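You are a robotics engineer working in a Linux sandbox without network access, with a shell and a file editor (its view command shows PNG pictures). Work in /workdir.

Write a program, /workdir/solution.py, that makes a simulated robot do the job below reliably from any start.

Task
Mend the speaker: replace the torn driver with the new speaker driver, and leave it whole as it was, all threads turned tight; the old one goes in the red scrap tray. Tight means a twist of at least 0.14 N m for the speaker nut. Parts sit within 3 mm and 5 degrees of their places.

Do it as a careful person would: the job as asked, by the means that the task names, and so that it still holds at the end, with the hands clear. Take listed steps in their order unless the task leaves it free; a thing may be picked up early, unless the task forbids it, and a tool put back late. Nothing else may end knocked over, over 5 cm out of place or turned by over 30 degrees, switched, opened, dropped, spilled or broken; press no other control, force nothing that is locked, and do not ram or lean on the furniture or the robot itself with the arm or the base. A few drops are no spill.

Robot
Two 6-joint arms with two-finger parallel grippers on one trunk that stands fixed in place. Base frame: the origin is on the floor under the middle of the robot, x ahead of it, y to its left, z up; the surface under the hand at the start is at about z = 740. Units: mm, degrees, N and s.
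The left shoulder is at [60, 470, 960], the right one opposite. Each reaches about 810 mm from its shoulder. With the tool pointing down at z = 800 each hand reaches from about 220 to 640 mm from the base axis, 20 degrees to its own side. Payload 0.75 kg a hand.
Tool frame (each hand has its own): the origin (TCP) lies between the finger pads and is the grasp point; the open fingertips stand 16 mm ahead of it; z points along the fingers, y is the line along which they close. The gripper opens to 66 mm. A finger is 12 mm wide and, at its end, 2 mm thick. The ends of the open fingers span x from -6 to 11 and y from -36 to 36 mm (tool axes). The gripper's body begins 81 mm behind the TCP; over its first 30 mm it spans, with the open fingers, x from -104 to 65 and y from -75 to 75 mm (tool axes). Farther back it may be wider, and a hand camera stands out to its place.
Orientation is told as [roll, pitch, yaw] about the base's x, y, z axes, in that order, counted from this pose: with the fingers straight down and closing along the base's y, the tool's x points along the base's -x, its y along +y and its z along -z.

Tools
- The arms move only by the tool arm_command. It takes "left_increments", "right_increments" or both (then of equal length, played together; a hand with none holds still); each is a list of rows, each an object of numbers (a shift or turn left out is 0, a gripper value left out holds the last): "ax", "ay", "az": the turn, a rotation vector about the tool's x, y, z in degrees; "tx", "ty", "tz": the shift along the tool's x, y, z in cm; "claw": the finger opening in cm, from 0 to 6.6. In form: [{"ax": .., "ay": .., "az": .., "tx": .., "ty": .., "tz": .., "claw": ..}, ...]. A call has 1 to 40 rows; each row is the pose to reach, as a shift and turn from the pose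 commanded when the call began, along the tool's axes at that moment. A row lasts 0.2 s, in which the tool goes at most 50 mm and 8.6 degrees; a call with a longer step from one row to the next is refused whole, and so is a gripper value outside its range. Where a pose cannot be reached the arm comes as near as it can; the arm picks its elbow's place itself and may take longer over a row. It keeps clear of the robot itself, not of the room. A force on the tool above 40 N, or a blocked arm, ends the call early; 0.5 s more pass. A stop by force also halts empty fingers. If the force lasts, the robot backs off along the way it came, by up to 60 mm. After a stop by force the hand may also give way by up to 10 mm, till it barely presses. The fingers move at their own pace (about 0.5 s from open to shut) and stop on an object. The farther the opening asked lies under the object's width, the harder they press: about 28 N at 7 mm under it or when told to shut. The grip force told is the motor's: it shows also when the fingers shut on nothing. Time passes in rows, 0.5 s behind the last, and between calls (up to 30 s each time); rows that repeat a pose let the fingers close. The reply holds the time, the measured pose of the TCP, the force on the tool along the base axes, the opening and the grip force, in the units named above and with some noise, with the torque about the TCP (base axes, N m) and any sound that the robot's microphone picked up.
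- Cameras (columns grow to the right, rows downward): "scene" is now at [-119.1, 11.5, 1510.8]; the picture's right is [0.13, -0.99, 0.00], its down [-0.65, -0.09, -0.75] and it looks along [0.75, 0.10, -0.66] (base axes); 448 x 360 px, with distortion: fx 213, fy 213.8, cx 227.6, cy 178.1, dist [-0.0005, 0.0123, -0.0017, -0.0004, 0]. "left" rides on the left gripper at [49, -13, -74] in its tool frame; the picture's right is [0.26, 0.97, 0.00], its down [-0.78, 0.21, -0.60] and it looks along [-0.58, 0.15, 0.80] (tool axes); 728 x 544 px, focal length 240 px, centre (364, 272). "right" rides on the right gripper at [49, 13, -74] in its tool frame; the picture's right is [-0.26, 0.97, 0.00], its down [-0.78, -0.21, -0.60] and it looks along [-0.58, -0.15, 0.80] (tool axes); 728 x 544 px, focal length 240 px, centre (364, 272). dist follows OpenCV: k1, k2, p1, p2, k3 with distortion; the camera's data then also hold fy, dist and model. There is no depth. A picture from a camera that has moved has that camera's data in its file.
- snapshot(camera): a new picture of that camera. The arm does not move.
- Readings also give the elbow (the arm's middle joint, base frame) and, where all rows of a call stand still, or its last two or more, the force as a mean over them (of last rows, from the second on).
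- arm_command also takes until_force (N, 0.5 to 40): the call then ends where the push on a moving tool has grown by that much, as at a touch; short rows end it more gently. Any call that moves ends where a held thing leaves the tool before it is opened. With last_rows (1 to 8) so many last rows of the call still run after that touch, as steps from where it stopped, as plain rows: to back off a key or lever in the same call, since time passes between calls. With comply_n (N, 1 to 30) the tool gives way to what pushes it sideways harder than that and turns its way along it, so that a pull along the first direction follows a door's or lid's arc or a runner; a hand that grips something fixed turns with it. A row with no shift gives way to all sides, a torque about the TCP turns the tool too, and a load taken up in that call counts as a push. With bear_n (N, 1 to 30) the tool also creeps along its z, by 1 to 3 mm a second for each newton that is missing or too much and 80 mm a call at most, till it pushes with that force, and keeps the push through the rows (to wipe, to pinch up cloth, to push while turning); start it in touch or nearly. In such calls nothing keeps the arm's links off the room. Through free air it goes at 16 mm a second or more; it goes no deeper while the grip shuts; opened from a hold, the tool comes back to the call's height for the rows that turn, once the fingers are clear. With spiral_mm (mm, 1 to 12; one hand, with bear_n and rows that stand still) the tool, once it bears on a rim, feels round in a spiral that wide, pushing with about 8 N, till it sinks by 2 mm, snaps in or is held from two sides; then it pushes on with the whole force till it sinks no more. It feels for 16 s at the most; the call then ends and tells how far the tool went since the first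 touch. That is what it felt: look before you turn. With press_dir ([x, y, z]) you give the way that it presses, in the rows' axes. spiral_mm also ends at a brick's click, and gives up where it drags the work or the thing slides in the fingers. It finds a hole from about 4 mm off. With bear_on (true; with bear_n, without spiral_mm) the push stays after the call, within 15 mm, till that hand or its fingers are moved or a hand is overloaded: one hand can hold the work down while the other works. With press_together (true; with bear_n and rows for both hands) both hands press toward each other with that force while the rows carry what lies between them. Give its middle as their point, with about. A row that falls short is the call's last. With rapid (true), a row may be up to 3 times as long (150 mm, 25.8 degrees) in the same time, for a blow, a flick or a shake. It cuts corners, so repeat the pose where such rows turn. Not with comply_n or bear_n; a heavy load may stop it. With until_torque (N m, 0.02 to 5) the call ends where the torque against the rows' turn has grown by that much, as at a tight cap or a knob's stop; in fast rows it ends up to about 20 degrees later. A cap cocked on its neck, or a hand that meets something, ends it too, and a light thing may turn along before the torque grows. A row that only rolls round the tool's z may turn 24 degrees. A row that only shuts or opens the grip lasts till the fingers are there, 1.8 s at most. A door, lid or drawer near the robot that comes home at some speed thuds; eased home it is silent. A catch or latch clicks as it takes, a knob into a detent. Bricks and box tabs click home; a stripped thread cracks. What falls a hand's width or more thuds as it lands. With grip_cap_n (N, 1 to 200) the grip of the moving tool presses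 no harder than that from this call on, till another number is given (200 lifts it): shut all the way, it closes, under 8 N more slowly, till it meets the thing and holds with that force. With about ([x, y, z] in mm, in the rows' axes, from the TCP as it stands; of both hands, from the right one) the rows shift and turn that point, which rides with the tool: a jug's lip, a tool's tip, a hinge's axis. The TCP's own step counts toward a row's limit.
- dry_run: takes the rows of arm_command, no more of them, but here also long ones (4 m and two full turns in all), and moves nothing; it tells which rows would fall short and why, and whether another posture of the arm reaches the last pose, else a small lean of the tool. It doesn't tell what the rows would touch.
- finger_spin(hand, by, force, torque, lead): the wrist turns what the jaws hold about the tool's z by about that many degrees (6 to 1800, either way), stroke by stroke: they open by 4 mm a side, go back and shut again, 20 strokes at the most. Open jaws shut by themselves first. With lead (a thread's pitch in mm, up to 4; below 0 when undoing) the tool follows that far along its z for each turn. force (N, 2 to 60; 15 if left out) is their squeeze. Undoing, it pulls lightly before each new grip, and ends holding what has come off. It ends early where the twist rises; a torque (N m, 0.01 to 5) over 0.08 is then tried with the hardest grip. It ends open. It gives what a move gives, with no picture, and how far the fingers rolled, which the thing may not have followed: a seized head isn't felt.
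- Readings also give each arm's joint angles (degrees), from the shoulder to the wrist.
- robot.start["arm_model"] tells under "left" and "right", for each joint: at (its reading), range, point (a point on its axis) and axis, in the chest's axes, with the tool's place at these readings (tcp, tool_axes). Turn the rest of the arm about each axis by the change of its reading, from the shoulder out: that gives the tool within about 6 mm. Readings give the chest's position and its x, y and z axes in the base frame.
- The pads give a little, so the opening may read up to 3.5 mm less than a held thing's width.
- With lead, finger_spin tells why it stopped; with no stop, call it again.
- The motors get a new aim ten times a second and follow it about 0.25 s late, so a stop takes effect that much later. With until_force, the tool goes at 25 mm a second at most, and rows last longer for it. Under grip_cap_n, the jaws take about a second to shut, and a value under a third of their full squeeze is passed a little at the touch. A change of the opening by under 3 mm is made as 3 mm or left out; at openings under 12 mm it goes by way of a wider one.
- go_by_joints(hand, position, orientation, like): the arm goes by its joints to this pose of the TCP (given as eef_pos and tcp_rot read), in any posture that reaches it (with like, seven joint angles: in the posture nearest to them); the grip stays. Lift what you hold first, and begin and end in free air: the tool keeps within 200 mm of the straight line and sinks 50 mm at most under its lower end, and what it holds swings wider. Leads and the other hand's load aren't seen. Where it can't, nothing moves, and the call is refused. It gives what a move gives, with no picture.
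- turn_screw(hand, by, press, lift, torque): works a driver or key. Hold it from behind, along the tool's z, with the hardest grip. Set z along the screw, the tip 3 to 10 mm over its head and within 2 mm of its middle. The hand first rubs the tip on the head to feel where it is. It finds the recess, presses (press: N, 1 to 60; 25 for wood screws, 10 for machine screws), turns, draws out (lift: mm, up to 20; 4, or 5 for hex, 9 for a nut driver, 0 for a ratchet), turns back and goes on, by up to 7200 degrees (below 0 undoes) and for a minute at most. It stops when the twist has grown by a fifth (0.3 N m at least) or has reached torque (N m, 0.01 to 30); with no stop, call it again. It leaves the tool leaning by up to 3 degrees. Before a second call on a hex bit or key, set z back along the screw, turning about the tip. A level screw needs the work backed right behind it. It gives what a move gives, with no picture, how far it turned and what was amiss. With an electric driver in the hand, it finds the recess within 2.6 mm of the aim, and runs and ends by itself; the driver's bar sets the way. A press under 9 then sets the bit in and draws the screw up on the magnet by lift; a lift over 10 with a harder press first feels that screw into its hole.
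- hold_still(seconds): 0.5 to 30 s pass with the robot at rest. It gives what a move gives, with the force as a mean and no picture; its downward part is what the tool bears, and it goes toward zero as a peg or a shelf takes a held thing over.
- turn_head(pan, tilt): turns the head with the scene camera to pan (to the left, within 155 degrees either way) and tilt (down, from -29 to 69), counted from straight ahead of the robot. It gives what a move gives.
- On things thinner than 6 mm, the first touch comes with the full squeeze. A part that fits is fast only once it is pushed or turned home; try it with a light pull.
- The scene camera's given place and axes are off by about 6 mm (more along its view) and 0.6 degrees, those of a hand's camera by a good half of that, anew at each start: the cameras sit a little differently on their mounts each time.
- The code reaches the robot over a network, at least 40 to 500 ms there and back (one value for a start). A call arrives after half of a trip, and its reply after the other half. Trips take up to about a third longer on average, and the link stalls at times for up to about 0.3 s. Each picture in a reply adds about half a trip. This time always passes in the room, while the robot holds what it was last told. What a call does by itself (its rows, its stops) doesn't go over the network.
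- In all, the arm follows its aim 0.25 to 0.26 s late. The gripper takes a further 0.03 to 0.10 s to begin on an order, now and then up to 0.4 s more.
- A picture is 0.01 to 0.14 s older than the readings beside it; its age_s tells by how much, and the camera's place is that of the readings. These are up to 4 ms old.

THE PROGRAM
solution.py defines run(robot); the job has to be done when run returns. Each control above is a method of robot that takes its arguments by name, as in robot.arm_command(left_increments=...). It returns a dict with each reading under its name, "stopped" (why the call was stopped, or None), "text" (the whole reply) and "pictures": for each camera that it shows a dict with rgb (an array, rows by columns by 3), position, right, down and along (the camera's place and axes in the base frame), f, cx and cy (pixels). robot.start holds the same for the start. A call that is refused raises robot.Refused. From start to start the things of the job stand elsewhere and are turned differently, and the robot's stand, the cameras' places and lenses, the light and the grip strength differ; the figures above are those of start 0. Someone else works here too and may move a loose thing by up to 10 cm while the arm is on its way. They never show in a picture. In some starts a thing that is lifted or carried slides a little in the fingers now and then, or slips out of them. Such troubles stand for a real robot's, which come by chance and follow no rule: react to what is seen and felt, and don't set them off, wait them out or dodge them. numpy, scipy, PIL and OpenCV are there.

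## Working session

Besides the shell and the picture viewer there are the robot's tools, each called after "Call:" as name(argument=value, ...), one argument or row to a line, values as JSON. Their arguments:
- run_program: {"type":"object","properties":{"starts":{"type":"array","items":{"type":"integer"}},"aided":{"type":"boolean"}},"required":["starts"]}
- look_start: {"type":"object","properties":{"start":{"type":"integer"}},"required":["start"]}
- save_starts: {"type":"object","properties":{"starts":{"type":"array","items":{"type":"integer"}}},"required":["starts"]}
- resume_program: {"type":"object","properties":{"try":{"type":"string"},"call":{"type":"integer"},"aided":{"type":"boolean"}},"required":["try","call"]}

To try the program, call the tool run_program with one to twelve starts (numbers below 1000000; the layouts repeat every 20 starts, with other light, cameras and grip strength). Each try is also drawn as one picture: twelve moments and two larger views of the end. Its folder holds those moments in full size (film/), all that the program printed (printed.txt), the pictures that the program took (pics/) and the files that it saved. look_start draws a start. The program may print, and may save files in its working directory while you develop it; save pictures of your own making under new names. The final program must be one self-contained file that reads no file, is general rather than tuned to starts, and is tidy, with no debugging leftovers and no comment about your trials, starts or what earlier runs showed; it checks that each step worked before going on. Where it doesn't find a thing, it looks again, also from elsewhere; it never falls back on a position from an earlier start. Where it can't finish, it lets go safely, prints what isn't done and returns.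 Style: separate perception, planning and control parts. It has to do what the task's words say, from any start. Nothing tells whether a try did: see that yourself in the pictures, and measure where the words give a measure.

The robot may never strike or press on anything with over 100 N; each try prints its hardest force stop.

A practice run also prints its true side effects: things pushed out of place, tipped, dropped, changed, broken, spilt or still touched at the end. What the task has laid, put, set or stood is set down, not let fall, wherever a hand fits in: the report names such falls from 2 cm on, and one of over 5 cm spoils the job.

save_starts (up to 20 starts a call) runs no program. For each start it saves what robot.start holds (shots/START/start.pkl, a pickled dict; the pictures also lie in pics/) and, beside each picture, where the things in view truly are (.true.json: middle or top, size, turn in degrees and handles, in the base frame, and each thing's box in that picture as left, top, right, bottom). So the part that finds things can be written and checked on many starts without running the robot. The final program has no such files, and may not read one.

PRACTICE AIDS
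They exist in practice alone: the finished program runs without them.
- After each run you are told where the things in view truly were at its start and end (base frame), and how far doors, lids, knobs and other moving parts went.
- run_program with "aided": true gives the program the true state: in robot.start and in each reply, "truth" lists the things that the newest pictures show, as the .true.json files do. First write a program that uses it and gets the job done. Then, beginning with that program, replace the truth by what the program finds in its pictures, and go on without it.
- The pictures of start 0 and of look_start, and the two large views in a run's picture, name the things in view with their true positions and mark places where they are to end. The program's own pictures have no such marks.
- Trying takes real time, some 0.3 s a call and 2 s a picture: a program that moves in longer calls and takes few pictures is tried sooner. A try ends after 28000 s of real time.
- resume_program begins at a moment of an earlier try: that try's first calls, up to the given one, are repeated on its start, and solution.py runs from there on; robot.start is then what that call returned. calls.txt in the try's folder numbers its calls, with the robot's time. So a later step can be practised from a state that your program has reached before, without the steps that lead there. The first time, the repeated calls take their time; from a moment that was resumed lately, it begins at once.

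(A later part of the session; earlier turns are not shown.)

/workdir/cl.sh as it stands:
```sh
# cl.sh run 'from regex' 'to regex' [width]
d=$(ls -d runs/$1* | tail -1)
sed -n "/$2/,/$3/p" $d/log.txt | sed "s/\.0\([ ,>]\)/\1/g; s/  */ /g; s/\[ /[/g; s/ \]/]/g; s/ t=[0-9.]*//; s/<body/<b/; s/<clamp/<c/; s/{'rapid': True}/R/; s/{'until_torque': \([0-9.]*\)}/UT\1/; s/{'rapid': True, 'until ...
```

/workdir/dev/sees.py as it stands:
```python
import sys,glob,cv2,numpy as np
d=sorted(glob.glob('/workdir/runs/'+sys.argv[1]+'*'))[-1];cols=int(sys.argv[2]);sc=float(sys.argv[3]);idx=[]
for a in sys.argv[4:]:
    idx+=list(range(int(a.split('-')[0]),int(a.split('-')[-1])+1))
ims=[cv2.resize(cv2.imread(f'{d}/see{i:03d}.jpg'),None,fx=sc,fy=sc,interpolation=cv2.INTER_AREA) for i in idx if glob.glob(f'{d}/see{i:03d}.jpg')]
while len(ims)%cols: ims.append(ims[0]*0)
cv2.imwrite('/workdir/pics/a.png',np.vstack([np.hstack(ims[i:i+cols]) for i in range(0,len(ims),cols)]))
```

```bash
cd /workdir && sed -n 72,100p runs/034_start60/log.txt | cut -c1-300; echo; sed -n 30,47p runs/034_start66/log.txt | cut -c1-300
```

```text
  l #51 t=134.2 n=3 p=[356.5  96.  864. ] q6=120 lag=[-0.2  0.6  0.6  0.6 -0.2 -1.4] F=[ 0.5 -0.2  2.1] T=[0.07 0.04 0.02] w=65.7 g=0.1   <body 356.0 90.0 789.0 y-91.0 t0> <grille 356.0 90.0 817.0 y-91.0 t0>
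SEE 14 l speaker n=92 share=0.97 step [-0.3  0.2 -0.3 -0.1  0.4  0. ] surprise 1
    at [354.6  91.5 750. ] 88.8 off [ 0.4 -0.3  0.6 -0.7 -0.4 -0.4] err [-1.4  1.5] -0.2
  l #53 t=139.1 n=19 p=[355.7  97.7 861.4] q6=119 lag=[ 0.1 -0.2  0.   0.2 -0.  -0.2] F=[ 0.5  0.3 -0.8] T=[ 0.01 -0.11  0.07] w=65.7 g=0.1   <body 356.0 90.0 789.0 y-91.0 t0> <grille 356.0 90.0 817.0 y-91.0 t0>
    settle [-1.  -1.2  1.6 -0.3 -0.1 -0.2]
  l #54 t=143.5 n=19 p=[354.2  97.1 864.1] q6=119 lag=[ 0.1  0.2 -0.1 -0.1 -0.2  0.2] F=[-2.5  2.3  0. ] T=[-0.05 -0.04 -0.02] w=65.7 g=0.2   <body 356.0 90.0 789.0 y-91.0 t0> <grille 356.0 90.0 817.0 y-91.0 t0>
    settle [ 0.5 -0.5 -1.1  0.  -0.1  0.2]
  r #55 t=147.9 n=19 p=[352.6 -77.7 881.6] q6=-98 lag=[ 0.7  0.6 -0.5  0.9 -0.1 -0.6] F=[-2.9 -3.7  1.7] T=[-0.02  0.06  0.02] w=66.0 g=0.0   <body 356.0 90.0 789.0 y-91.0 t0> <grille 356.0 90.0 817.0 y-91.0 t0>
SEE 15 r speaker n=88 share=0.97 step [ 1.1  1.2 -4.3  0.6  0.3 -0.2] surprise 7
    at [355.3  91.5 750. ] 89.0 off [-0.8 -0.2  0.2  2.   0.7 -1.4] err [-0.7  1.5] -0.0
  r #57 t=150.6 n=7 p=[357.7 -25.2 822.3] q6=-129 lag=[ 0.8  0.5  0.1  1.3  0.1 -1.1] F=[-1.4 -3.2  1.7] T=[0.02 0.06 0.04] w=66.0 g=0.1   <body 356.0 90.0 789.0 y-91.0 t0> <grille 356.0 90.0 817.0 y-91.0 t0>
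SEE 16 r speaker n=42 share=0.81 step [-2.6  0.9  0.3  0.7  0.   0.6] surprise 1
    at [355.  91. 750.] 88.9 off [-0.7 -0.6  0.4  1.9 -0.2 -0.8] err [-1.  1.] -0.1
  r #59 t=157.3 n=20 p=[359.  -23.7 825.2] q6=-130 lag=[ 0.5 -0.2  0.4 -0.1  0.4 -0.1] F=[ 1.1  0.2 -0.7] T=[0.04 0.01 0.04] w=66.0 g=0.0   <body 356.0 90.0 789.0 y-91.0 t0> <grille 356.0 90.0 817.0 y-91.0 t0>
    settle [-6.2  1.2 -0.3 -0.   0.2  0.8]
  r #60 t=161.9 n=20 p=[352.7 -22.9 824.8] q6=-130 lag=[ 0.   0.  -0.   0.2 -0.  -0.4] F=[-0.1  0.7 -0.8] T=[-0.06 -0.11 -0.05] w=66.0 g=0.1   <body 356.0 90.0 789.0 y-91.0 t0> <grille 356.0 90.0 817.0 y-91.0 t0>
    settle [ 0.2  0.4  0.1  0.1 -0.2  0. ]
  r #61 t=164.7 n=11 p=[354.1  42.5 777.1] q6=-128 lag=[ 0.3  0.5 -0.2  0.  -0.1  0. ] F=[-2.8 -3.8  2.6] T=[0.07 0.03 0.07] w=66.0 g=0.0   <body 356.0 90.0 789.0 y-91.0 t0> <grille 356.0 90.0 817.0 y-91.0 t0>
  r #62 t=165.8 n=2 p=[354.1  42.7 777. ] q6=-128 lag=[ 0.3  0.5 -0.2  0.  -0.1 -0. ] F=[-1.8 -5.6  3.3] T=[-0.14  0.16  0.13] w=55.8 g=33.4   <body 356.0 90.0 789.0 y-91.0 t0> <grille 356.0 90.0 817.0 y-91.0 t0>
  r #63 t=167.0 n=3 p=[354.1  42.8 776.9] q6=-128 lag=[ 0.3  1.8  0.7 -0.2 -0.9 -0.2] F=[-2.4 -5.3 14.2] T=[-0.2  -0.01  0.15] w=55.8 g=33.1   <body 356.0 90.0 789.0 y-91.0 t0> <grille 356.0 90.0 817.0 y-91.0 t0>
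SEE 17 l speaker n=92 share=0.95 step [ 0.   0.1 -0.3 -0.1  0.3 -0. ] surprise 0
    at [355.6  91.2 750. ] 88.9 off [ 0.4 -0.2  0.5 -0.7 -0.4 -0.3] err [-0.4  1.2] -0.1
  l #65 t=172.0 n=19 p=[356.1  95.8 863.4] q6=119 lag=[-0.   0.   0.1  0.1  0.1  0. ] F=[-1.9  0.5 -0.4] T=[-0.02  0.02  0.05] w=65.7 g=0.1   <body 357.0 90.0 789.0 y-91.0 t0> <grille 357.0 90.0 817.0 y-91.0 t0>
    settle [-0.4  0.5 -0.4  0.1  0.2  0.1]
  l #66 t=175.2 n=29 p=[360.9  92.2 852.8] q6=115 lag=[0. 0. 0. 0. 0. 0.] F=[-1.7  1.5  3.3] T=[-0.05  0.15 -0.06] w=65.7 g=0.1  stopped in row 14 (left hand): the force on the tool passed its limit at 45 N (the readings are from after the stop) <body 357.0 90.0 789.0 y-91.0 t0> <grille 357.0 90.0 8
  r #67 t=176.4 n=3 p=[354.6  42.6 777. ] q6=-128 lag=[ 0.  -1.3 -0.8  0.4  0.8  0. ] F=[-1.6 -3.7 -6.3] T=[-0.33 -0.05 -0.17] w=55.8 g=33.2   <body 357.0 90.0 789.0 y-91.0 t0> <grille 357.0 90.0 817.0 y-91.0 t0>
  r #68 t=177.5 n=2 p=[356.4  46.2 783.6] q6=-128 lag=[ 0.  -1.  -0.3  0.2  0.3 -0.1] F=[ 0.2 -0.2 -2.7] T=[-0.06 -0.04 -0.04] w=65.7 g=0.2   <body 357.0 90.0 789.0 y-91.0 t0> <grille 357.0 90.0 817.0 y-91.0 t0>
  r #69 t=180.5 n=12 p=[352.8 -62.  865.8] q6=-127 lag=[-0.2 -0.7  0.1 -1.1 -0.1  1.3] F=[ 2.7  2.9 -3. ] T=[-0.05 -0.06 -0.05] w=65.7 g=0.0   <body 357.0 90.0 789.0 y-91.0 t0> <grille 357.0 90.0 817.0 y-91.0 t0>
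TROUBLE the left hand was stopped 

SEE 6 l new driver n=64 share=0.83 held [-0.  -0.  -0.1 -0.  -0.2 -0. ]
  l #20 t=49.3 n=7 p=[453.6 137.  784.3] q6=12 lag=[-0.2  1.   0.4 -0.1 -0.3  0.4] F=[ 0.9 -0.6  9.1] T=[ 0.29  0.11 -0.05] w=38.9 g=31.6   <body 428.0 383.0 789.0 y-137.0 t0> <driver 446.0 133.0 763.0 y125.0 t0>
  l #21 t=50.6 n=3 p=[453.7 137.  784.3] q6=12 lag=[-0.2  1.3  0.5 -0.1 -0.1  0.4] F=[-0.8 -0.3 10. ] T=[ 0.16  0.07 -0.03] w=38.9 g=31.3   <body 428.0 383.0 789.0 y-137.0 t0> <driver 446.0 133.0 763.0 y125.0 t0>
  l #22 t=51.8 n=2 p=[451.4 137.9 779.5] q6=12 lag=[-0.  -0.6  0.1 -0.2 -0.3 -0. ] F=[ 1.1 -1.7 -1.8] T=[-0.03  0.    0.01] w=55.9 g=0.1   <body 428.0 383.0 789.0 y-137.0 t0> <driver 446.0 133.0 763.0 y125.0 t0>
  l #23 t=53.1 n=3 p=[449.6 140.  797.5] q6=12 lag=[-0.  -1.  -0.4 -0.1 -0.1 -0. ] F=[ 0.3 -0.6 -2.9] T=[-0.11  0.    0.02] w=55.9 g=0.1   <body 428.0 383.0 789.0 y-137.0 t0> <driver 446.0 133.0 763.0 y125.0 t0>
  l #24 t=60.0 n=30 p=[449.3 406.7 912.7] q6=-126 lag=[-0.1 -0.6  0.  -0.9  0.3  0.3] F=[ 3.7 -1.1 -1.2] T=[ 0.   -0.08  0.01] w=66.0 g=0.1   <body 428.0 383.0 789.0 y-137.0 t0> <driver 446.0 133.0 763.0 y125.0 t0>
SEE 7 l speaker n=59 share=1.00 step [ 3.1 -0.1 -0.2  0.3 -0.5  0. ] surprise 2
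    at [432.1 387.7 750. ] 44.2 off [ 0.1  0.3 -0.2 -1.8 -0.6 -1.3] err [4.1 4.7] 1.2
  l #26 t=62.0 n=3 p=[429.8 386.2 862.4] q6=-122 lag=[ 0.5  0.9 -0.1 -0.4  0.3  0.8] F=[0.4 0.  2.3] T=[-0.02  0.06 -0.01] w=66.0 g=0.1   <body 428.0 383.0 789.0 y-137.0 t0> <driver 446.0 133.0 763.0 y125.0 t0>
SEE 8 l speaker n=63 share=1.00 step [ 0.1  0.5 -0.1  0.   0.2 -0.1] surprise 1
    at [433.  387.8 750. ] 43.8 off [ 0.2  0.3 -0.2 -1.9 -0.7 -1.6] err [5.  4.8] 0.8
  l #28 t=67.3 n=19 p=[428.7 386.4 862.3] q6=-122 lag=[ 0.2  0.3 -0.6 -0.3  0.3  0.5] F=[-1.7 -0.5 -1.1] T=[ 0.   -0.04  0.03] w=66.0 g=0.1   <body 428.0 383.0 789.0 y-137.0 t0> <driver 446.0 133.0 763.0 y125.0 t0>
    settle [ 2.  -0.7  0.7  0.2 -0.   0.2]
  l #29 t=71.8 n=19 p=[431.  385.2 862. ] q6=-122 lag=[ 0.  -0.2  0.1 -0.2  0.   0.3] F=[ 1.1  0.7 -0.2] T=[0.03 0.01 0.06] w=66.0 g=0.0   <body 428.0 383.0 789.0 y-137.0 t0> <driver 446.0 133.0 763.0 y125.0 t0>
    settle [-0.2  0.5  1.   0.2 -0.1  0.2]
  l #30 t=74.9 n=35 p=[435.8 384.7 853.5] q6=-122 lag=[0. 0. 0. 0. 0. 0.] F=[-1.6 -0.7  4.5] T=[0.14 0.13 0.07] w=66.0 g=0.0  stopped in row 12 (left hand): the force on the tool passed its limit at 57 N (the readings are from after the stop) <body 428.0 383.0 789.0 y-137.0 t0> <driver 446.0 133.0 7
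TROUBLE the left hand was stopped 
  l #31 t=76.0 n=2 p=[435.8 384.7 853.6] q6=-122 lag=[-0.  0.  0.  0. -0. -0.] F=[-1.4 -0.4  2.3] T=[0.11 0.04 0.06] w=66.0 g=0.0   <body 428.0 383.0 789.0 y-137.0 t0> <driver 446.0 133.0 763.0 y125.0 t0>
```

```bash
cd /workdir && sed -n 55,75p runs/034_start92/log.txt | cut -c1-300; echo; sed -n 62,80p runs/034_start93/log.txt | cut -c1-300
```

```text
SEE 11 r speaker n=100 share=0.96 step [ 2.2  3.5  3.9  1.2 -0.4 -0.2] surprise 3
    at [354.3  85.2 750. ] 88.1 off [ 0.8  0.3 -0.5 -0.6 -0.2  2.8] err [-1.7  3.2] 0.1
  r #38 t=110.0 n=7 p=[351.6 -30.6 820.8] q6=-136 lag=[ 0.6  0.4 -0.2  0.8 -0.1 -0.3] F=[-3.3 -3.3  3.2] T=[0.03 0.08 0.08] w=65.9 g=0.1   <body 356.0 82.0 789.0 y-92.0 t0> <grille 356.0 82.0 817.0 y-92.0 t0>
SEE 12 r speaker n=40 share=0.78 step [ 0.9  4.1  0.   1.1  0.1 -0.3] surprise 2
    at [353.  84. 750.] 87.9 off [ 0.8 -0.6  0.3 -1.6 -0.7  3.5] err [-3.  2.] -0.1
  r #40 t=118.4 n=20 p=[353.3 -32.7 821.9] q6=-138 lag=[ 0.5 -0.3 -0.  -0.5  0.2  0.6] F=[ 2.   0.6 -1.6] T=[0.06 0.02 0.06] w=65.9 g=0.0   <body 356.0 82.0 789.0 y-92.0 t0> <grille 356.0 82.0 817.0 y-92.0 t0>
    settle [-4.4  3.2  3.   0.2  0.1  0.7]
  r #41 t=123.3 n=20 p=[347.4 -29.1 825.5] q6=-137 lag=[-0.1  0.1 -0.   0.3 -0.2 -0. ] F=[-2.  -0.6 -0.1] T=[-0.08 -0.03 -0.1 ] w=65.9 g=0.1   <body 356.0 82.0 789.0 y-92.0 t0> <grille 356.0 82.0 817.0 y-92.0 t0>
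    settle [ 1.5 -0.4 -0.6 -0.1  0.  -0.4]
  r #42 t=126.3 n=11 p=[351.2  34.3 776.3] q6=-136 lag=[ 0.4  0.6 -0.4 -0.1 -0.2  0.7] F=[-2.4 -3.7  2.6] T=[ 0.02 -0.05  0.05] w=65.9 g=0.1   <body 356.0 82.0 789.0 y-92.0 t0> <grille 356.0 82.0 817.0 y-92.0 t0>
  r #43 t=127.8 n=2 p=[350.9  34.8 776.3] q6=-136 lag=[ 0.3  0.5 -0.3  0.1 -0.1  0.2] F=[-2.4 -7.6  6. ] T=[-0.12 -0.1  -0.04] w=55.7 g=32.7   <body 356.0 82.0 789.0 y-92.0 t0> <grille 356.0 82.0 817.0 y-92.0 t0>
  r #44 t=129.2 n=3 p=[351.2  35.  776. ] q6=-136 lag=[ 0.3  1.8  0.6 -0.2 -1.1  0.2] F=[-2.1 -7.5 14.3] T=[0.   0.46 0.77] w=55.7 g=33.4   <body 356.0 82.0 789.0 y-92.0 t0> <grille 356.0 82.0 817.0 y-92.0 t0>
SEE 13 l speaker n=92 share=0.93 step [ 0.4  0.4 -0.2 -0.2  0.2  0.2] surprise 0
    at [353.7  84.7 750. ] 88.1 off [ 1.1  0.4 -0.5 -3.3  1.2  1.7] err [-2.3  2.7] 0.1
  l #46 t=134.8 n=19 p=[351.8  90.  862.1] q6=117 lag=[-0.1 -0.  -0.1  0.  -0.2 -0.2] F=[-3.   2.3  0.7] T=[ 0.03 -0.06  0.01] w=65.9 g=0.0   <body 356.0 82.0 789.0 y-92.0 t0> <grille 356.0 82.0 817.0 y-92.0 t0>
    settle [ 2.1 -0.2  0.9 -0.2 -0.3  0.1]
  l #47 t=139.5 n=19 p=[355.2  89.6 863.4] q6=117 lag=[ 0.1 -0.   0.1 -0.1  0.2 -0. ] F=[-2.2  1.7  0. ] T=[ 0.01 -0.07  0.  ] w=65.9 g=0.0   <body 356.0 82.0 789.0 y-92.0 t0> <grille 356.0 82.0 817.0 y-92.0 t0>
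    settle [-1.3  0.2 -0.4  0.2  0.1 -0.2]
  l #48 t=143.2 n=29 p=[360.8  82.9 853.5] q6=113 lag=[0. 0. 0. 0. 0. 0.] F=[ 0.9 -0.2  4. ] T=[ 0.07  0.23 -0.08] w=65.9 g=0.3  stopped in row 15 (left hand): the force on the tool passed its limit at 42 N (the readings are from after the stop) <body 357.0 82.0 789.0 y-92.0 t0> <grille 357.0 82.0 8
  r #49 t=144.7 n=3 p=[351.2  35.3 776.1] q6=-136 lag=[-0.  -1.3 -0.8  0.4  1.   0.1] F=[-1.1  0.9 -7.8] T=[-0.33 -0.13 -0.16] w=55.7 g=33.0   <body 357.0 82.0 789.0 y-92.0 t0> <grille 357.0 82.0 817.0 y-92.0 t0>
  r #50 t=146.1 n=2 p=[352.5  39.6 783.1] q6=-135 lag=[ 0.  -1.1 -0.2  0.4  0.3 -0.3] F=[ 1.4  0.6 -3.7] T=[-0.08 -0.1   0.04] w=65.6 g=0.1   <body 357.0 82.0 789.0 y-92.0 t0> <grille 357.0 82.0 817.0 y-92.0 t0>

    at [352.7  82.4 750. ] 88.9 off [-0.3  0.   0.3 -1.3  0.5  2.9] err [ 2.7 -3.6] -1.1
  r #42 t=122.4 n=7 p=[350.6 -34.5 821.2] q6=-136 lag=[ 0.5  0.7 -0.6  0.4  0.2 -0.2] F=[-2.3 -3.4  2.2] T=[0.04 0.03 0.06] w=66.1 g=0.2   <body 350.0 86.0 789.0 y-90.0 t0> <grille 350.0 86.0 817.0 y-90.0 t0>
SEE 12 r speaker n=42 share=0.81 step [-1.2  2.1  0.2  0.9  0.5  0. ] surprise 1
    at [352.1  81.4 750. ] 88.7 off [-0.2 -0.6  0.7 -1.8 -0.3  3.2] err [ 2.1 -4.6] -1.3
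  r #44 t=129.9 n=19 p=[350.1 -35.5 821.4] q6=-136 lag=[ 0.4 -0.2 -0.1  1.  -0.  -0.4] F=[-1.4 -1.1 -1.3] T=[-0.03 -0.06 -0.03] w=66.1 g=0.1   <body 350.0 86.0 789.0 y-90.0 t0> <grille 350.0 86.0 817.0 y-90.0 t0>
    settle [-0.5  3.4  3.5  0.6 -0.1 -0.2]
  r #45 t=134.3 n=19 p=[350.6 -30.6 825.7] q6=-137 lag=[-0.1 -0.1  0.2 -0.6  0.2  0.2] F=[ 1.7  1.2 -0.7] T=[0.05 0.03 0.05] w=66.1 g=0.0   <body 350.0 86.0 789.0 y-90.0 t0> <grille 350.0 86.0 817.0 y-90.0 t0>
    settle [-1.  -1.5 -0.8 -0.2  0.1  0.3]
  r #46 t=138.7 n=19 p=[351.5 -31.9 825.3] q6=-137 lag=[ 0.1 -0.1  0.1 -0.4 -0.   0.6] F=[-1.8  0.4  0.5] T=[-0.07 -0.03 -0.05] w=66.1 g=0.0   <body 350.0 86.0 789.0 y-90.0 t0> <grille 350.0 86.0 817.0 y-90.0 t0>
    settle [-1.9 -0.2 -0.4 -0.2  0.3  0.1]
  r #47 t=141.5 n=11 p=[351.2  31.9 776.9] q6=-135 lag=[ 0.4  0.6 -0.4  0.1 -0.  -0. ] F=[-2.5 -3.7  1.6] T=[ 0.07 -0.02  0.04] w=66.1 g=0.1   <body 350.0 86.0 789.0 y-90.0 t0> <grille 350.0 86.0 817.0 y-90.0 t0>
  r #48 t=142.7 n=2 p=[351.   32.2 776.8] q6=-135 lag=[ 0.3  0.6 -0.3  0.4  0.1 -0.2] F=[-2.8 -6.3  5.3] T=[-0.23  0.24  0.22] w=55.6 g=31.3   <body 350.0 86.0 789.0 y-90.0 t0> <grille 350.0 86.0 817.0 y-90.0 t0>
  r #49 t=143.9 n=3 p=[351.1  32.5 776.5] q6=-135 lag=[ 0.3  1.8  0.5 -0.4 -1.1  0.1] F=[-4.4 -9.2 18.2] T=[-0.24 -0.22 -0.34] w=55.6 g=30.8   <body 350.0 86.0 789.0 y-90.0 t0> <grille 350.0 86.0 817.0 y-90.0 t0>
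SEE 13 l speaker n=82 share=0.91 step [ 0.1 -0.4  0.5 -0.2  0.2  0. ] surprise 1
    at [352.4  81.6 750. ] 88.8 off [ 1.4  0.6 -0.3 -2.2 -2.   0.7] err [ 2.4 -4.4] -1.2
  l #51 t=148.9 n=19 p=[352.3  87.3 862.2] q6=120 lag=[ 0.  -0.1 -0.  -0.  -0.1  0.1] F=[ 1.1 -0.6 -0.3] T=[ 0.03  0.06 -0.09] w=65.8 g=0.1   <body 350.0 86.0 789.0 y-90.0 t0> <grille 350.0 86.0 817.0 y-90.0 t0>
    settle [ 0.2 -0.5  0.8 -0.1 -0.1  0. ]
  l #52 t=152.2 n=29 p=[360.1  81.  853.3] q6=115 lag=[0. 0. 0. 0. 0. 0.] F=[-1.   2.3  4. ] T=[ 0.03  0.16 -0.07] w=65.8 g=0.5  stopped in row 14 (left hand): the force on the tool passed its limit at 45 N (the readings are from after the stop) <body 350.0 86.0 789.0 y-90.0 t0> <grille 350.0 86.0 8
  r #53 t=153.4 n=3 p=[351.5  32.6 776.8] q6=-135 lag=[ 0.  -1.3 -0.8  0.4  1.   0.1] F=[ 0.1 -2.2 -8. ] T=[-0.2   0.09  0.14] w=55.6 g=31.2   <body 351.0 86.0 789.0 y-90.0 t0> <grille 351.0 86.0 817.0 y-90.0 t0>
```

```bash
cd /workdir && grep -n "TROUBLE" runs/034_start69/log.txt | head -5; sh cl.sh 034_start69 'STEP 2 ' 'STEP 3 ' 260 | tail -32; grep -n "left the tool" runs/03*/log.txt | sed 's/lag=.*F=/F=/; s/T=.*w=/w=/; s/stopped in row/row/; s/(left hand): the held thing left the tool//; s/(right hand): the held thing left the tool//' | cut -c1-290
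```

```text
89:TROUBLE the grille slipped out of the fingers 
765:TROUBLE the grille did not go onto its seat 
845:TROUBLE the grille did not go onto its seat 
921:TROUBLE the grille did not go onto its seat 
993:TROUBLE the grille did not go onto its seat 
SEE 11 r speaker n=93 share=0.85 step [1. 5.2 -0.4 0.9 0.3 -0.1] surprise 5
 r #41 n=6 p=[360.5 -27.5 823.] q6=-128 lag=[0.6 0.6 0.3 1.9 0.3 -1.5] F=[-3.2 -3. 2.] T=[-0.03 0. -0.02] w=65.9 g=0.1 <b 364 86 789 y-89 t0> <grille 364 86 817 y-89 t0>
SEE 12 r speaker n=40 share=0.78 step [-2.4 1.2 1.2 1.6 0.4 0.9] surprise 4
 r #43 n=19 p=[361.4 -26.4 825.4] q6=-132 lag=[0.2 -0.3 0.3 -1.2 0.1 1.1] F=[0.5 -0.8 -1.5] T=[-0.04 -0.07 -0.09] w=65.9 g=0.1 <b 364 86 789 y-89 t0> <grille 364 86 817 y-89 t0>
 r #44 n=19 p=[356.7 -26.7 824.6] q6=-130 lag=[-0. -0.1 0.1 0.2 0.1 -0.2] F=[-0.5 -0.9 -0.9] T=[0.01 -0.05 0.07] w=65.9 g=0.1 <b 364 86 789 y-89 t0> <grille 364 86 817 y-89 t0>
 r #45 n=11 p=[357.9 38.1 777.5] q6=-128 lag=[0.4 0.5 0. 0.5 0. -0.6] F=[-4.8 -4.9 2.4] T=[0.06 0.02 0.09] w=65.9 g=0.1 <b 364 86 789 y-89 t0> <grille 364 86 817 y-89 t0>
 r #46 n=2 p=[356.7 38.7 777.4] q6=-127 lag=[0.3 0.5 0.1 0.8 -0.1 -0.8] F=[-3.9 -7.2 5.6] T=[-0.5 -0.18 -0.18] w=55.9 g=32.9 <b 366 86 789 y-89 t0> <grille 366 86 817 y-89 t0>
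 r #47 n=3 p=[356.8 39. 777.1] q6=-128 lag=[0.3 1.7 0.9 -0.2 -1. -0.3] F=[-0.9 -6.3 14.5] T=[-0.06 0.46 0.75] w=55.9 g=33.2 <b 366 86 789 y-89 t0> <grille 366 86 817 y-89 t0>
SEE 13 l speaker n=87 share=0.92 step [1.3 0.5 -0.1 -0.2 0.1 0.5] surprise 1
 l #49 n=19 p=[356.8 91.8 862.7] q6=119 lag=[0. -0.1 -0.1 -0.5 0.1 0.4] F=[-1. 1.4 0.] T=[-0.02 0.01 0.01] w=65.9 g=0 <b 366 86 789 y-89 t0> <grille 366 86 817 y-89 t0>
 l #50 n=29 p=[357.7 92.5 819.6] q6=115 lag=[-0. -0.2 0. 0.1 0.2 -0.2] F=[1.8 -1.1 -1.7] T=[0.05 0.05 -0.04] w=65.9 g=0 <b 366 87 789 y-89 t0> <grille 366 87 817 y-89 t0>
 l #51 n=2 p=[356.5 92.8 819.6] q6=115 lag=[-0.1 0. -0.1 0. -0.1 -0.1] F=[-1.4 0.8 -0.8] T=[-0.31 0.04 0.07] w=55.1 g=32.7 <b 366 87 789 y-89 t0> <grille 366 87 817 y-89 t0>
 l #52 n=2 p=[356.6 92.8 819.7] q6=115 lag=[-0.1 -0.7 -0.5 0.2 -0.4 -0.1] F=[0. -0.3 -4.] T=[-0.09 0.23 -0.1] w=55.1 g=33.2 <b 366 87 789 y-89 t0> <grille 366 87 817 y-89 t0>
 r #53 n=3 p=[357. 39.4 777.1] q6=-128 lag=[0.3 2.7 1.5 -0.9 -1.5 -0.1] F=[-0.4 -3.1 21.5] T=[0.04 0.42 0.72] w=55.9 g=33.1 <b 366 87 789 y-89 t0> <grille 366 87 817 y-89 t0>
 l #54 n=2 p=[356.6 93. 819.7] q6=115 lag=[-0.1 -0.9 -0.7 0.5 -0.4 -0.2] F=[0.4 -1.5 -8.6] T=[-0.12 0.19 -0.14] w=55.1 g=33.5 <b 366 87 789 y-89 t0> <grille 366 87 817 y-89 t0>
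 l #55 n=2 p=[357.4 92.1 822.] q6=115 lag=[-0.1 -1. -0.8 0.4 -0.5 -0.] F=[-2.4 3.4 -3.5] T=[0.03 -0.02 -0.01] w=55.1 g=32.8 heard: pop <b 366 87 789 y-89 t0> <grille 366 86 819 y-89 t0>
 l #56 n=27 p=[356.1 92.9 872.8] q6=121 lag=[-0.1 0. -0.1 0.3 -0.2 -0.5] F=[-1.1 0.8 -1.4] T=[0.06 0.08 -0.04] w=55.1 g=33.1 <b 366 87 789 y-89 t0> <grille 365 87 870 y-89 t0>
 r #57 n=3 p=[357.1 39.6 777.5] q6=-126 lag=[0.2 0.5 0.4 1.4 0.3 -1.8] F=[-1.2 -3.1 -0.2] T=[0.1 -0.04 0.14] w=55.9 g=32.9 <b 366 87 790 y-89 t0> <grille 365 87 870 y-89 t0>
 r #58 n=2 p=[357.5 39.8 777.7] q6=-127 lag=[0.2 0.5 0.4 1.2 0.3 -1.3] F=[-2. -1.9 0.] T=[-0.05 -0.06 -0.05] w=65.9 g=0 <b 366 87 789 y-89 t0> <grille 365 87 870 y-89 t0>
 r #59 n=13 p=[361.6 -66.3 868.9] q6=-126 lag=[-0. -0.4 0.2 -0.7 -0.2 0.6] F=[3.9 2.8 -3.] T=[-0.03 -0.11 -0.06] w=65.9 g=0.1 <b 366 87 789 y-89 t0> <grille 366 86 871 y-89 t0>
 r #60 n=24 p=[335.7 -469. 997.9] q6=-1 lag=[0.5 -0.2 -1.2 -1.5 0.3 1.2] F=[0.2 0.4 -3.6] T=[0.05 -0.08 0.05] w=65.9 g=0 <b 366 87 789 y-89 t0> <grille 366 86 871 y-89 t0>
 l #61 n=26 p=[415.1 190.4 876.1] q6=63 lag=[0. 0. 0. 0. 0. 0.] F=[-1.3 0.4 -0.3] T=[-0.05 -0.02 0.06] w=0 g=25.8 stopped in row 14 (left hand): the held thing left the tool <b 366 87 789 y-89 t0> <grille 513 108 771 y-90 t180>
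TROUBLE the grille slipped out of the fingers 
 l #62 n=15 p=[357.6 58.3 914.] q6=142 lag=[0.2 0.2 -0.5 0.2 0.4 0.3] F=[-4.1 6.3 -0.6] T=[-0.09 -0.01 -0.01] w=65.9 g=0.1 <b 366 87 789 y-89 t0> <grille 513 108 771 y-90 t180>
SEE 14 l speaker n=139 share=0.95 step [0.9 -0.4 -1.8 -0. -0. -0.1] surprise 1
SEE 15 l grille n=68 share=0.40 part [5.8 -0.6 -27.6 -2.5 -8.2 0.5]
 l #64 n=3 p=[357.9 105.3 948.5] q6=139 lag=[-0.6 -0.9 0.3 0.6 0.5 -0.8] F=[4.5 -5.8 0.3] T=[-0.03 -0.07 0.06] w=65.9 g=0 <b 366 87 789 y-89 t0> <grille 513 108 771 y-90 t180>
SEE 16 l speaker n=137 share=0.95 step [-0.2 0.2 -1. 0.1 -0. 0.] surprise 0
SEE 17 l grille n=28 share=0.61 part [-60.8 28.8 23.9 25.4 -22. 87.4]
 l #66 n=27 p=[413.5 187.6 930.9] q6=-2 lag=[-0.4 -0.8 0.3 0.1 -0. -0.6] F=[3.5 -4.9 -0.5] T=[0.06 0.08 0.02] w=65.9 g=0 <b 366 87 789 y-89 t0> <grille 513 108 771 y-90 t180>
SEE 18 l grille n=70 share=0.89 step [92.3 -81.2 -2.8 0.3 -0.1 49.5] surprise 25
==== STEP 3 bringing the new driver within reach call 67 real 300 cpu 32
runs/030_start29/log.txt:282:  l #190 t=510.8 n=7 p=[327.2  70.2 897.9] q6=146 F=[-0.3  1.5 -0.4] w=0.0 g=25.5  row 7  <body 340.0 79.0 789.0 y-82.0 t0> <nut 338.0 105.0 815.0 y-61.0 t0> <nut 308.0 236.0 756.0 y-76.0 t0>
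runs/031_start27/log.txt:287:  l #199 t=496.3 n=27 p=[356.5 104.2 845.6] q6=147 F=[-0.8  1.1 -0.7] w=0.0 g=22.2  row 7  <body 371.0 94.0 789.0 y-87.0 t0> <clamp 371.0 93.0 815.0 y-87.0 t0>
runs/031_start27/log.txt:341:  r #235 t=581.0 n=27 p=[356.3  67.3 834.4] q6=-37 F=[-3.7 -6.5 -1.4] w=0.0 g=22.3  row 7  <body 370.0 93.0 789.0 y-88.0 t0> <driver 370.0 66.0 798.0 y-85.0 t0>
runs/031_start27/log.txt:374:  r #256 t=645.4 n=27 p=[356.5  67.7 837. ] q6=-37 F=[-4.3 -6.4 -0.5] w=0.0 g=21.4  row 8  <body 369.0 91.0 789.0 y-89.0 t0> <driver 369.0 65.0 798.0 y-84.0 t0>
runs/032_start48/log.txt:414:  l #281 t=872.9 n=7 p=[380.7  98.1 870.7] q6=142 F=[ 0.4 -1.2 -0.1] w=0.0 g=25.3  row 4  <body 345.0 92.0 789.0 y-85.0 t0> <clamp 398.0 96.0 754.0 y-86.0 t180>
runs/033_start78/log.txt:398:  l #274 t=773.0 n=15 p=[445.1 100.5 849.1] q6=137 F=[-3.2  2.6 -1.2] w=0.0 g=25.8  row 15  <body 347.0 92.0 789.0 y-86.0 t0> <clamp 464.0 100.0 792.0 y-87.0 t27>
runs/034_start66/log.txt:313:  l #217 t=609.9 n=27 p=[338.9  97.9 843.5] q6=148 F=[ 0.9 -1.6 -0.2] w=0.0 g=23.7  row 8  <body 342.0 93.0 789.0 y-87.0 t0> <clamp 343.0 93.0 815.0 y-87.0 t0>
runs/034_start69/log.txt:88:  l #61 t=177.6 n=26 p=[415.1 190.4 876.1] q6=63 F=[-1.3  0.4 -0.3] w=0.0 g=25.8  row 14  <body 366.0 87.0 789.0 y-89.0 t0> <grille 513.0 108.0 771.0 y-90.0 t180>
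runs/034_start84/log.txt:30:  r #19 t=60.8 n=14 p=[260.1 -65.1 800.7] q6=5 F=[0.2 1.  2.4] w=0.0 g=17.3  row 14  <body 422.0 101.0 789.0 y-120.0 t0> <driver 258.0 -61.0 763.0 y-36.0 t0>
runs/034_start85/log.txt:203:  l #141 t=392.9 n=34 p=[294.6  21.1 872.5] q6=92 F=[-0.9  0.9 -0.3] w=0.0 g=25.9  heard: thud | row 18  <body 359.0 90.0 789.0 y-91.0 t0> <nut 306.0 18.0 756.0 y177.0 t0>
runs/034_start85/log.txt:237:  l #162 t=444.8 n=27 p=[345.3 152.3 861. ] q6=19 F=[-1.5  1.1 -1.9] w=0.0 g=25.8  row 6  <body 348.0 84.0 789.0 y-85.0 t0> <nut 342.0 154.0 826.0 y-102.0 t0> <nut 306.0 18.0 756.0 y177.0 t0>
runs/034_start85/log.txt:259:  l #176 t=484.4 n=27 p=[341.7 145.7 875.6] q6=-9 F=[-1.4  1.7  0. ] w=0.0 g=25.6  row 12  <body 343.0 95.0 789.0 y-85.0 t0> <nut 337.0 165.0 826.0 y-104.0 t0> <nut 306.0 18.0 756.0 y177.0 t0>
runs/034_start85/log.txt:279:  l #188 t=523.5 n=27 p=[335.3 157.2 868.5] q6=-8 F=[-0.4  0.9 -1.7] w=0.0 g=26.1  row 15  <body 337.0 113.0 789.0 y-85.0 t0> <nut 332.0 182.0 826.0 y-131.0 t0> <nut 305.0 18.0 756.0 y176.0 t0>
runs/034_start85/log.txt:313:  l #210 t=577.4 n=27 p=[328.5 178.6 874.8] q6=-7 F=[-0.1 -0.6 -2.2] w=0.0 g=25.8  row 11  <body 330.0 127.0 789.0 y-78.0 t0> <nut 315.0 196.0 826.0 y-124.0 t0> <nut 305.0 18.0 756.0 y176.0 t0>
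runs/034_start93/log.txt:431:  l #297 t=831.2 n=40 p=[292.2 -57.9 883.5] q6=-24 F=[ 0.5 -0.1 -3.6] w=0.0 g=16.0  row 5  <body 346.0 89.0 789.0 y-82.0 t0> <driver 304.0 -68.0 767.0 y-129.0 t69>
```

```bash
cd /workdir && python3 dev/sees.py 034_start93 3 0.8 51-56 && sed -n 425,440p runs/034_start93/log.txt | cut -c1-330
```

```text
    settle [-1.4  0.2 -3.  -0.2 -0.1 -0.1]
  l #293 t=822.5 n=19 p=[293.5 -59.  783.9] q6=-25 lag=[ 0.   0.2 -0.4 -0.1  0.8  0.2] F=[ 3.7 -7.4 -1.4] T=[0.01 0.03 0.  ] w=56.0 g=0.1   <body 346.0 89.0 789.0 y-82.0 t0> <driver 291.0 -54.0 763.0 y-117.0 t0>
    settle [-0.5  1.2  0.6  0.5  0.2  0.1]
  l #294 t=823.7 n=2 p=[292.7 -58.7 783.8] q6=-25 lag=[-0.  -0.  -0.1 -0.1  0.2  0.1] F=[ 0.7 -1.7 -0.6] T=[-0.01  0.    0.01] w=39.2 g=31.0   <body 346.0 89.0 789.0 y-82.0 t0> <driver 292.0 -53.0 763.0 y-117.0 t0>
SEE 49 l new driver n=67 share=0.67 held [ 0.   0.1 -0.2 -0.1 -0.3  0. ]
  l #296 t=829.7 n=23 p=[292.4 -59.6 801.9] q6=-25 lag=[-0.1  0.4 -0.2  0.1  0.  -0.1] F=[-0.5  1.6 -1. ] T=[-0.03 -0.06  0.  ] w=39.2 g=30.8   <body 346.0 89.0 789.0 y-82.0 t0> <driver 291.0 -54.0 781.0 y-117.0 t0>
  l #297 t=831.2 n=40 p=[292.2 -57.9 883.5] q6=-24 lag=[0. 0. 0. 0. 0. 0.] F=[ 0.5 -0.1 -3.6] T=[-0.08  0.01 -0.07] w=0.0 g=16.0  stopped in row 5 (left hand): the held thing left the tool <body 346.0 89.0 789.0 y-82.0 t0> <driver 304.0 -68.0 767.0 y-129.0 t69>
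TROUBLE the new driver slipped out of the fingers 
  l #298 t=838.6 n=33 p=[354.2  55.2 919.5] q6=151 lag=[-0.1 -0.3 -0.6 -0.4  0.7  0.6] F=[ 4.5 -6.7 -0.1] T=[ 0.1  -0.02 -0.07] w=65.8 g=0.0   <body 346.0 89.0 789.0 y-82.0 t0> <driver 304.0 -68.0 767.0 y-129.0 t69>
SEE 50 l speaker n=139 share=0.88 step [ 0.4 -0.2  0.4 -0.1 -0.2 -0. ] surprise 0
    at [349.8  84.6 750. ] 97.3 off [ 1.1  0.5 -0.1 -1.9 -2.1  0.9] err [ 3.8 -4.4] -0.7
SEE 51 l new driver n=48 share=0.52 part [  1.1   2.6 -22.7   2.7   6.2  -0. ]
  l #300 t=841.8 n=3 p=[348.3 105.2 952.3] q6=148 lag=[ 0.  -0.7  0.6 -0.5 -0.3  0.2] F=[ 5.1 -5.6  0.8] T=[-0.02 -0.04  0.08] w=65.8 g=0.1   <body 346.0 89.0 789.0 y-82.0 t0> <driver 342.0 116.0 798.0 y-82.0 t0> <driver 304.0 -68.0 767.0 y-129.0 t69>
SEE 52 l speaker n=128 share=0.95 step [-0.6  1.2 -0.1  0.1 -0.1 -0.1] surprise 3
    at [349.6  84.4 750. ] 97.4 off [ 1.1  0.5 -0.3 -1.9 -2.   1. ] err [ 3.6 -4.6] -0.6
SEE 53 l new driver n=48 share=0.60 part [  0.1   0.9 -20.6  -0.4   1.3   0. ]
```

View /workdir/pics/a.png

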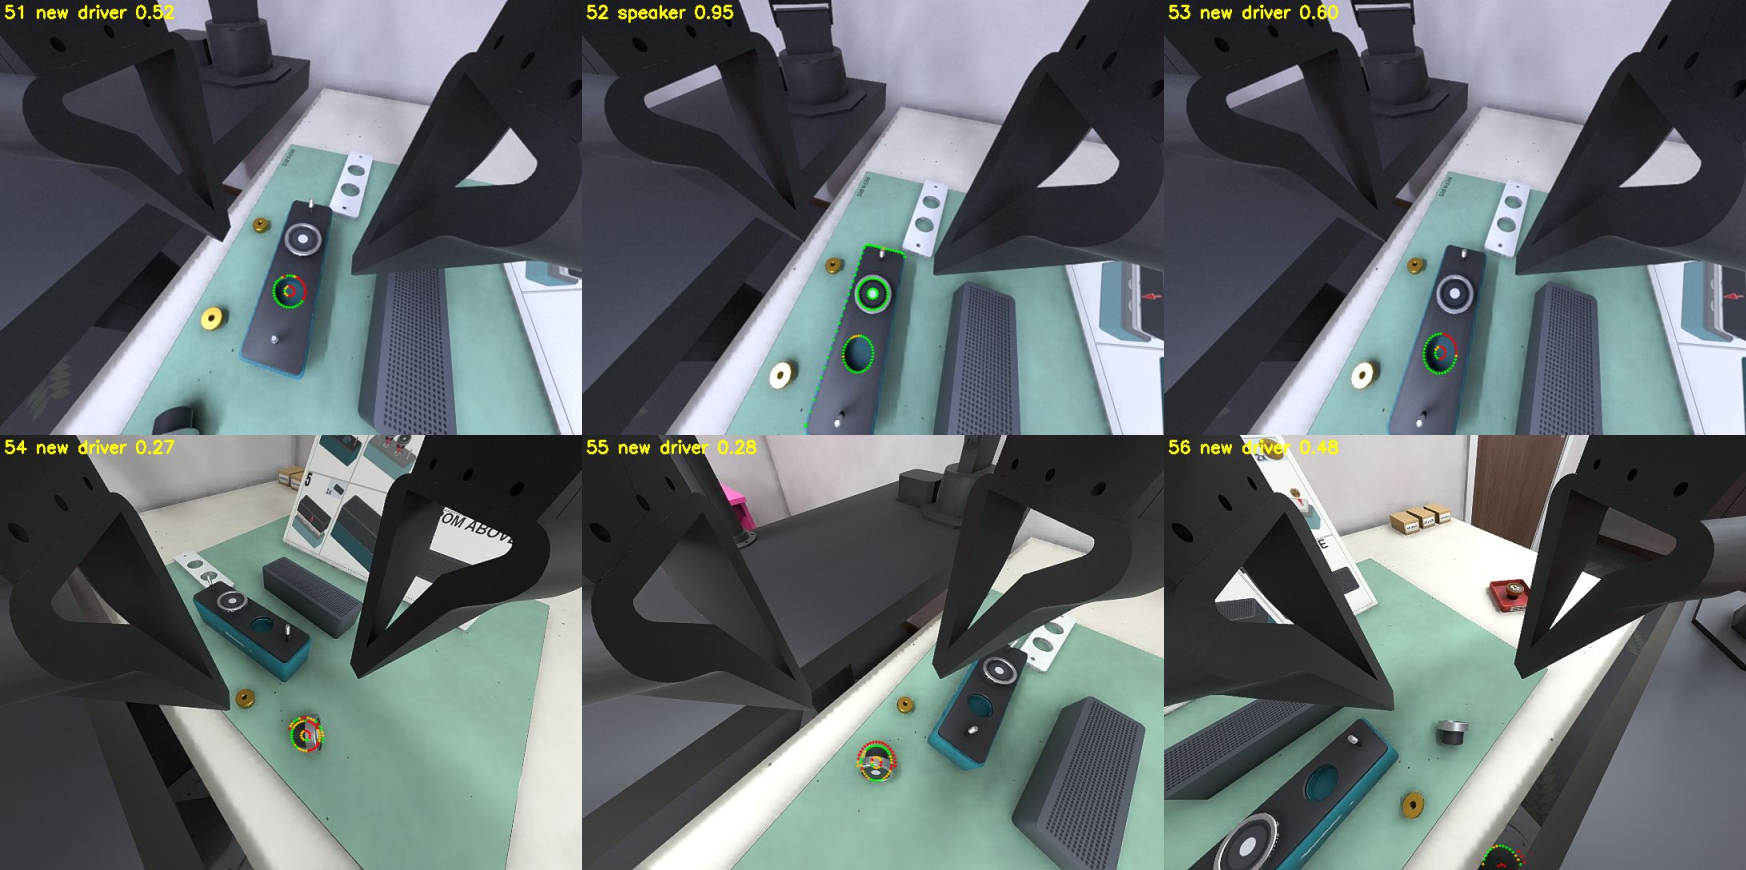

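```bash
cd /workdir && cat dev/sees.py; cat src/20_camera.py; ls runs/034_start93 | head -30; ls runs/034_start93/pics | head; sed -n 195,210p runs/034_start85/log.txt | cut -c1-330
```

```text
import sys,glob,cv2,numpy as np
d=sorted(glob.glob('/workdir/runs/'+sys.argv[1]+'*'))[-1];cols=int(sys.argv[2]);sc=float(sys.argv[3]);idx=[]
for a in sys.argv[4:]:
    idx+=list(range(int(a.split('-')[0]),int(a.split('-')[-1])+1))
ims=[cv2.resize(cv2.imread(f'{d}/see{i:03d}.jpg'),None,fx=sc,fy=sc,interpolation=cv2.INTER_AREA) for i in idx if glob.glob(f'{d}/see{i:03d}.jpg')]
while len(ims)%cols: ims.append(ims[0]*0)
cv2.imwrite('/workdir/pics/a.png',np.vstack([np.hstack(ims[i:i+cols]) for i in range(0,len(ims),cols)]))


# =============================================================================
# Perception: cameras
# =============================================================================

MIRROR = np.array([1.0, -1.0, 1.0])

# Edges of the +y finger in the tool's frame, y counted from half the opening:
# the two ends, a point in the material beside the edge, and the number of samples.
FINGER_EDGES = [
    ((-3.24, 0.64, 9.11), (-21.98, 5.81, -43.19), (3.4, 1.7, -2.9), 16),
    ((6.03, 0.02, 15.89), (0.87, -0.05, 15.76), (3.4, 1.7, -2.9), 4),
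    ((8.57, 2.65, 16.30), (18.02, 21.73, -29.45), (3.4, 1.7, -2.9), 16),
    ((14.51, 7.67, -55.75), (1.51, 7.38, -55.85), (1.3, 6.9, -61.9), 6),
    ((9.95, 6.36, -40.62), (7.48, 4.26, -25.70), (21.7, 19.6, -39.0), 8),
    ((15.13, 7.25, -48.15), (10.06, 6.58, -42.74), (21.7, 19.6, -39.0), 4),
    ((-18.02, 7.67, -65.13), (-18.11, 7.61, -59.15), (1.3, 6.9, -61.9), 4),
]
FINGER_PARTS = [
    [(-1, 0, 16), (8.5, 0, 16), (-1, 2.6, 16), (8.5, 2.6, 16), (-23, 6, -45), (15, 6, -45),
     (19, 23, -31), (-23, 27, -45)],
    [(19, 20, -29), (29, 30, -42), (29, 30, -56), (22, 8, -48), (22, 8, -70), (-23, 6, -43),
     (-23, 6, -80), (-23, 60, -80), (27, 60, -70), (27, 60, -45)],
]


def sample(image, pixels):
    pixels = np.asarray(pixels, np.float32)
    return cv2.remap(image, pixels[..., 0], pixels[..., 1], cv2.INTER_LINEAR, borderMode=cv2.BORDER_REPLICATE)


def peaks(profiles, places):
    """Where each row of profiles is highest, between its samples, and how high."""
    best = np.clip(profiles.argmax(axis=1), 1, len(places) - 2)
    before, top, after = (profiles[np.arange(len(best)), best + k] for k in (-1, 0, 1))
    part = np.clip(0.5 * (before - after) / np.minimum(before - 2 * top + after, -1e-9), -1, 1)
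    return places[best] + part * (places[1] - places[0]), top


class Lens:
    """A pinhole camera; its frame has x to the right, y down and z along the view."""

    def __init__(self, picture):
        self.f, self.centre = float(picture["f"]), np.array([picture["cx"], picture["cy"]], float)
        self.size = np.array(picture["rgb"].shape[1::-1])

    def project(self, camera, points):
        seen = camera.local(points)
        return seen[..., :2] / np.maximum(seen[..., 2:], 1.0) * self.f + self.centre

    def rays(self, camera, pixels):
        flat = (np.asarray(pixels, float) - self.centre) / self.f
        return np.concatenate([flat, np.ones_like(flat[..., :1])], axis=-1) @ camera.R.T

    def on_level(self, camera, pixels, height):
        rays = self.rays(camera, pixels)
        return camera.p + rays * (height - camera.p[2]) / np.minimum(rays[..., 2:], -1e-3)

    def inside(self, pixels, margin=4):
        return ((pixels > margin) & (pixels < self.size - 1 - margin)).all(axis=-1)


def told_pose(picture):
    """The camera's pose as the robot tells it with a picture."""
    u, _, v = np.linalg.svd(np.c_[picture["right"], picture["down"], picture["along"]])
    return Pose(picture["position"], u @ v)


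def nominal_mount(side):
    """A hand camera's place in the tool's frame, as designed."""
    sign = -1 if side == "left" else 1
    along = unit([-0.577, -0.153 * sign, 0.8025])
    down = unit(np.cross(along, [-0.256 * sign, 0.9666, 0]))
    return Pose([48.7, 12.9 * sign, -73.8], np.c_[np.cross(down, along), down, along])


def finger_samples(opening):
    """Points on both fingers' edges, the edges' directions and points in the material."""
    rows = [np.r_[np.add(a, share * np.subtract(b, a)), unit(np.subtract(b, a)), solid]
            for a, b, solid, count in FINGER_EDGES for share in np.linspace(0, 1, count)]
    rows = np.array(rows).reshape(-1, 3, 3) + np.array([[0, 1, 0], [0, 0, 0], [0, 1, 0]]) * opening / 2
    return np.vstack([rows, rows * MIRROR]).transpose(1, 0, 2)


def finger_solids(opening):
    return [Solid((np.array(part) + [0, opening / 2, 0]) * flip, 1.0)
            for part in FINGER_PARTS for flip in (1, MIRROR)]


def fit_mount(side, picture, opening):
    """Finds a hand camera's true place from the fingers in its picture; also the share of edges found."""
    lens, nominal = Lens(picture), nominal_mount(side)
    image = cv2.GaussianBlur(picture["rgb"].max(axis=2).astype(np.float32), (0, 0), 0.7)
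    points, directions, solid = finger_samples(opening)
    spread = np.array([5, 5, 5, 0.5, 0.5, 0.5])
    change = np.zeros(6)
    for reach in (40, 25, 14, 8, 4):
        mount = nominal.moved(change)
        pixels = lens.project(mount, points)
        normals = unit(lens.project(mount, points + 0.01 * directions) - pixels)[:, ::-1] * [-1, 1]
        normals *= np.sign(((pixels - lens.project(mount, solid)) * normals).sum(axis=1))[:, None]
        places = np.arange(-reach - 2, reach + 2.01, 0.5)
        profiles = sample(image, pixels[:, None] + places[:, None] * normals[:, None])
        shifts, steps = peaks((profiles[:, 4:] - profiles[:, :-4]) * (profiles[:, :-4] < 110), places[2:-2])
        found = (steps > 14) & lens.inside(pixels)
        targets = pixels + shifts[:, None] * normals

        def misses(x):
            gaps = ((lens.project(nominal.moved(x), points) - targets) * normals).sum(axis=1)
            return np.r_[gaps[found], 0.5 * x / spread]

        change = least_squares(misses, change, loss="cauchy", f_scale=max(reach / 4, 0.5)).x
    return nominal.moved(change), float((np.abs(misses(change)[:-6]) < 1.0).sum() / len(points))
calls.txt
ck00.pkl
ck01.pkl
ck02.pkl
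ck03.pkl
ck04.pkl
ck05.pkl
ck06.pkl
ck07.pkl
ck08.pkl
ck09.pkl
film
film.png
log.txt
pics
printed.txt
see001.jpg
see002.jpg
see003.jpg
see004.jpg
see005.jpg
see006.jpg
see007.jpg
see008.jpg
see009.jpg
see010.jpg
see011.jpg
see012.jpg
see013.jpg
see014.jpg
000_left.json
000_left.png
000_right.json
000_right.png
000_scene.json
000_scene.png
004_scene.json
004_scene.png
007_left.json
007_left.png
  l #136 t=374.4 n=10 p=[356.1  19.1 846.8] q6=-3 lag=[-0.1  0.5 -0.1  0.1 -0.2  0.1] F=[-3.5  5.2  0.2] T=[-0.09 -0.01 -0.03] w=20.4 g=32.9 {'rapid': True, 'until_torque': 0.12}  <body 359.0 90.0 789.0 y-91.0 t0> <nut 361.0 160.0 826.0 y-91.0 t0> <nut 360.0 23.0 835.0 y105.0 t0>
   proud 5.0 twist -0.03
  l #137 t=380.8 n=28 p=[358.   16.7 853.3] q6=-3 lag=[ 0.1 -0.2  0.1 -0.  -0.  -0. ] F=[ 2.4 -3.8  0.6] T=[0.03 0.02 0.02] w=20.4 g=33.0   <body 359.0 90.0 789.0 y-91.0 t0> <nut 361.0 160.0 826.0 y-91.0 t0> <nut 362.0 20.0 841.0 y105.0 t1>
PULL 6.5 [ 2.4 -3.8  0.6]
SEE 21 l nut n=21 share=1.00 held [ 0.8 -0.1  0.1 -0.  -0.  -0. ]
  l #139 t=387.4 n=26 p=[357.9  17.3 873.9] q6=-3 lag=[ 0.  -0.  -0.3  0.   0.2  0.1] F=[ 0.   0.6 -1.4] T=[-0.04 -0.01 -0.02] w=20.4 g=33.0   <body 359.0 90.0 789.0 y-91.0 t0> <nut 362.0 21.0 862.0 y105.0 t0>
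SEE 22 l speaker n=95 share=0.97 step [-4.  -0.9 -0.1  0.  -0.4 -0.4] surprise 3
    at [352.9  88.7 750. ] 88.9 off [ 0.4  0.1 -0.2 -0.8  1.5 -0.5] err [-6.1 -1.3] -0.1
  l #141 t=392.9 n=34 p=[294.6  21.1 872.5] q6=92 lag=[0. 0. 0. 0. 0. 0.] F=[-0.9  0.9 -0.3] T=[-0.12  0.03  0.02] w=0.0 g=25.9  heard: thud | stopped in row 18 (left hand): the held thing left the tool <body 359.0 90.0 789.0 y-91.0 t0> <nut 306.0 18.0 756.0 y177.0 t0>
TROUBLE the nut slipped out of the fingers 
  l #142 t=395.7 n=10 p=[351.7  60.4 917.6] q6=144 lag=[-0.1 -0.9 -0.4 -0.1 -0.1  0.5] F=[-0.4  0.3 -3.6] T=[-0.02 -0.1  -0.07] w=65.9 g=0.0   <body 359.0 90.0 789.0 y-91.0 t0> <nut 306.0 18.0 756.0 y177.0 t0>
SEE 23 l speaker n=140 share=0.95 step [ 1.6 -2.2  0.3 -0.1 -0.1 -0.2] surprise 1
    at [353.8  87.2 750. ] 88.8 off [ 0.4  0.1 -0.1 -0.8  1.6 -0.5] err [-5.2 -2.8] -0.2
SEE 24 l nut n=28 share=1.00 part [132.8  -0.6   8.   -0.4   3.9   0. ]
  l #144 t=403.4 n=24 p=[332.4 164.1 916.4] q6=15 lag=[-0.2 -0.6  0.2 -0.3 -0.1 -0.1] F=[ 2.8 -3.5 -1.5] T=[-0.01 -0.06  0.06] w=65.9 g=0.1   <body 359.0 90.0 789.0 y-91.0 t0> <nut 361.0 160.0 826.0 y-91.0 t0> <nut 306.0 18.0 756.0 y177.0 t0>
SEE 25 l speaker n=92 share=0.91 step [-0.5  1.7  0.7 -0.2 -0.6  0.1] surprise 3
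```

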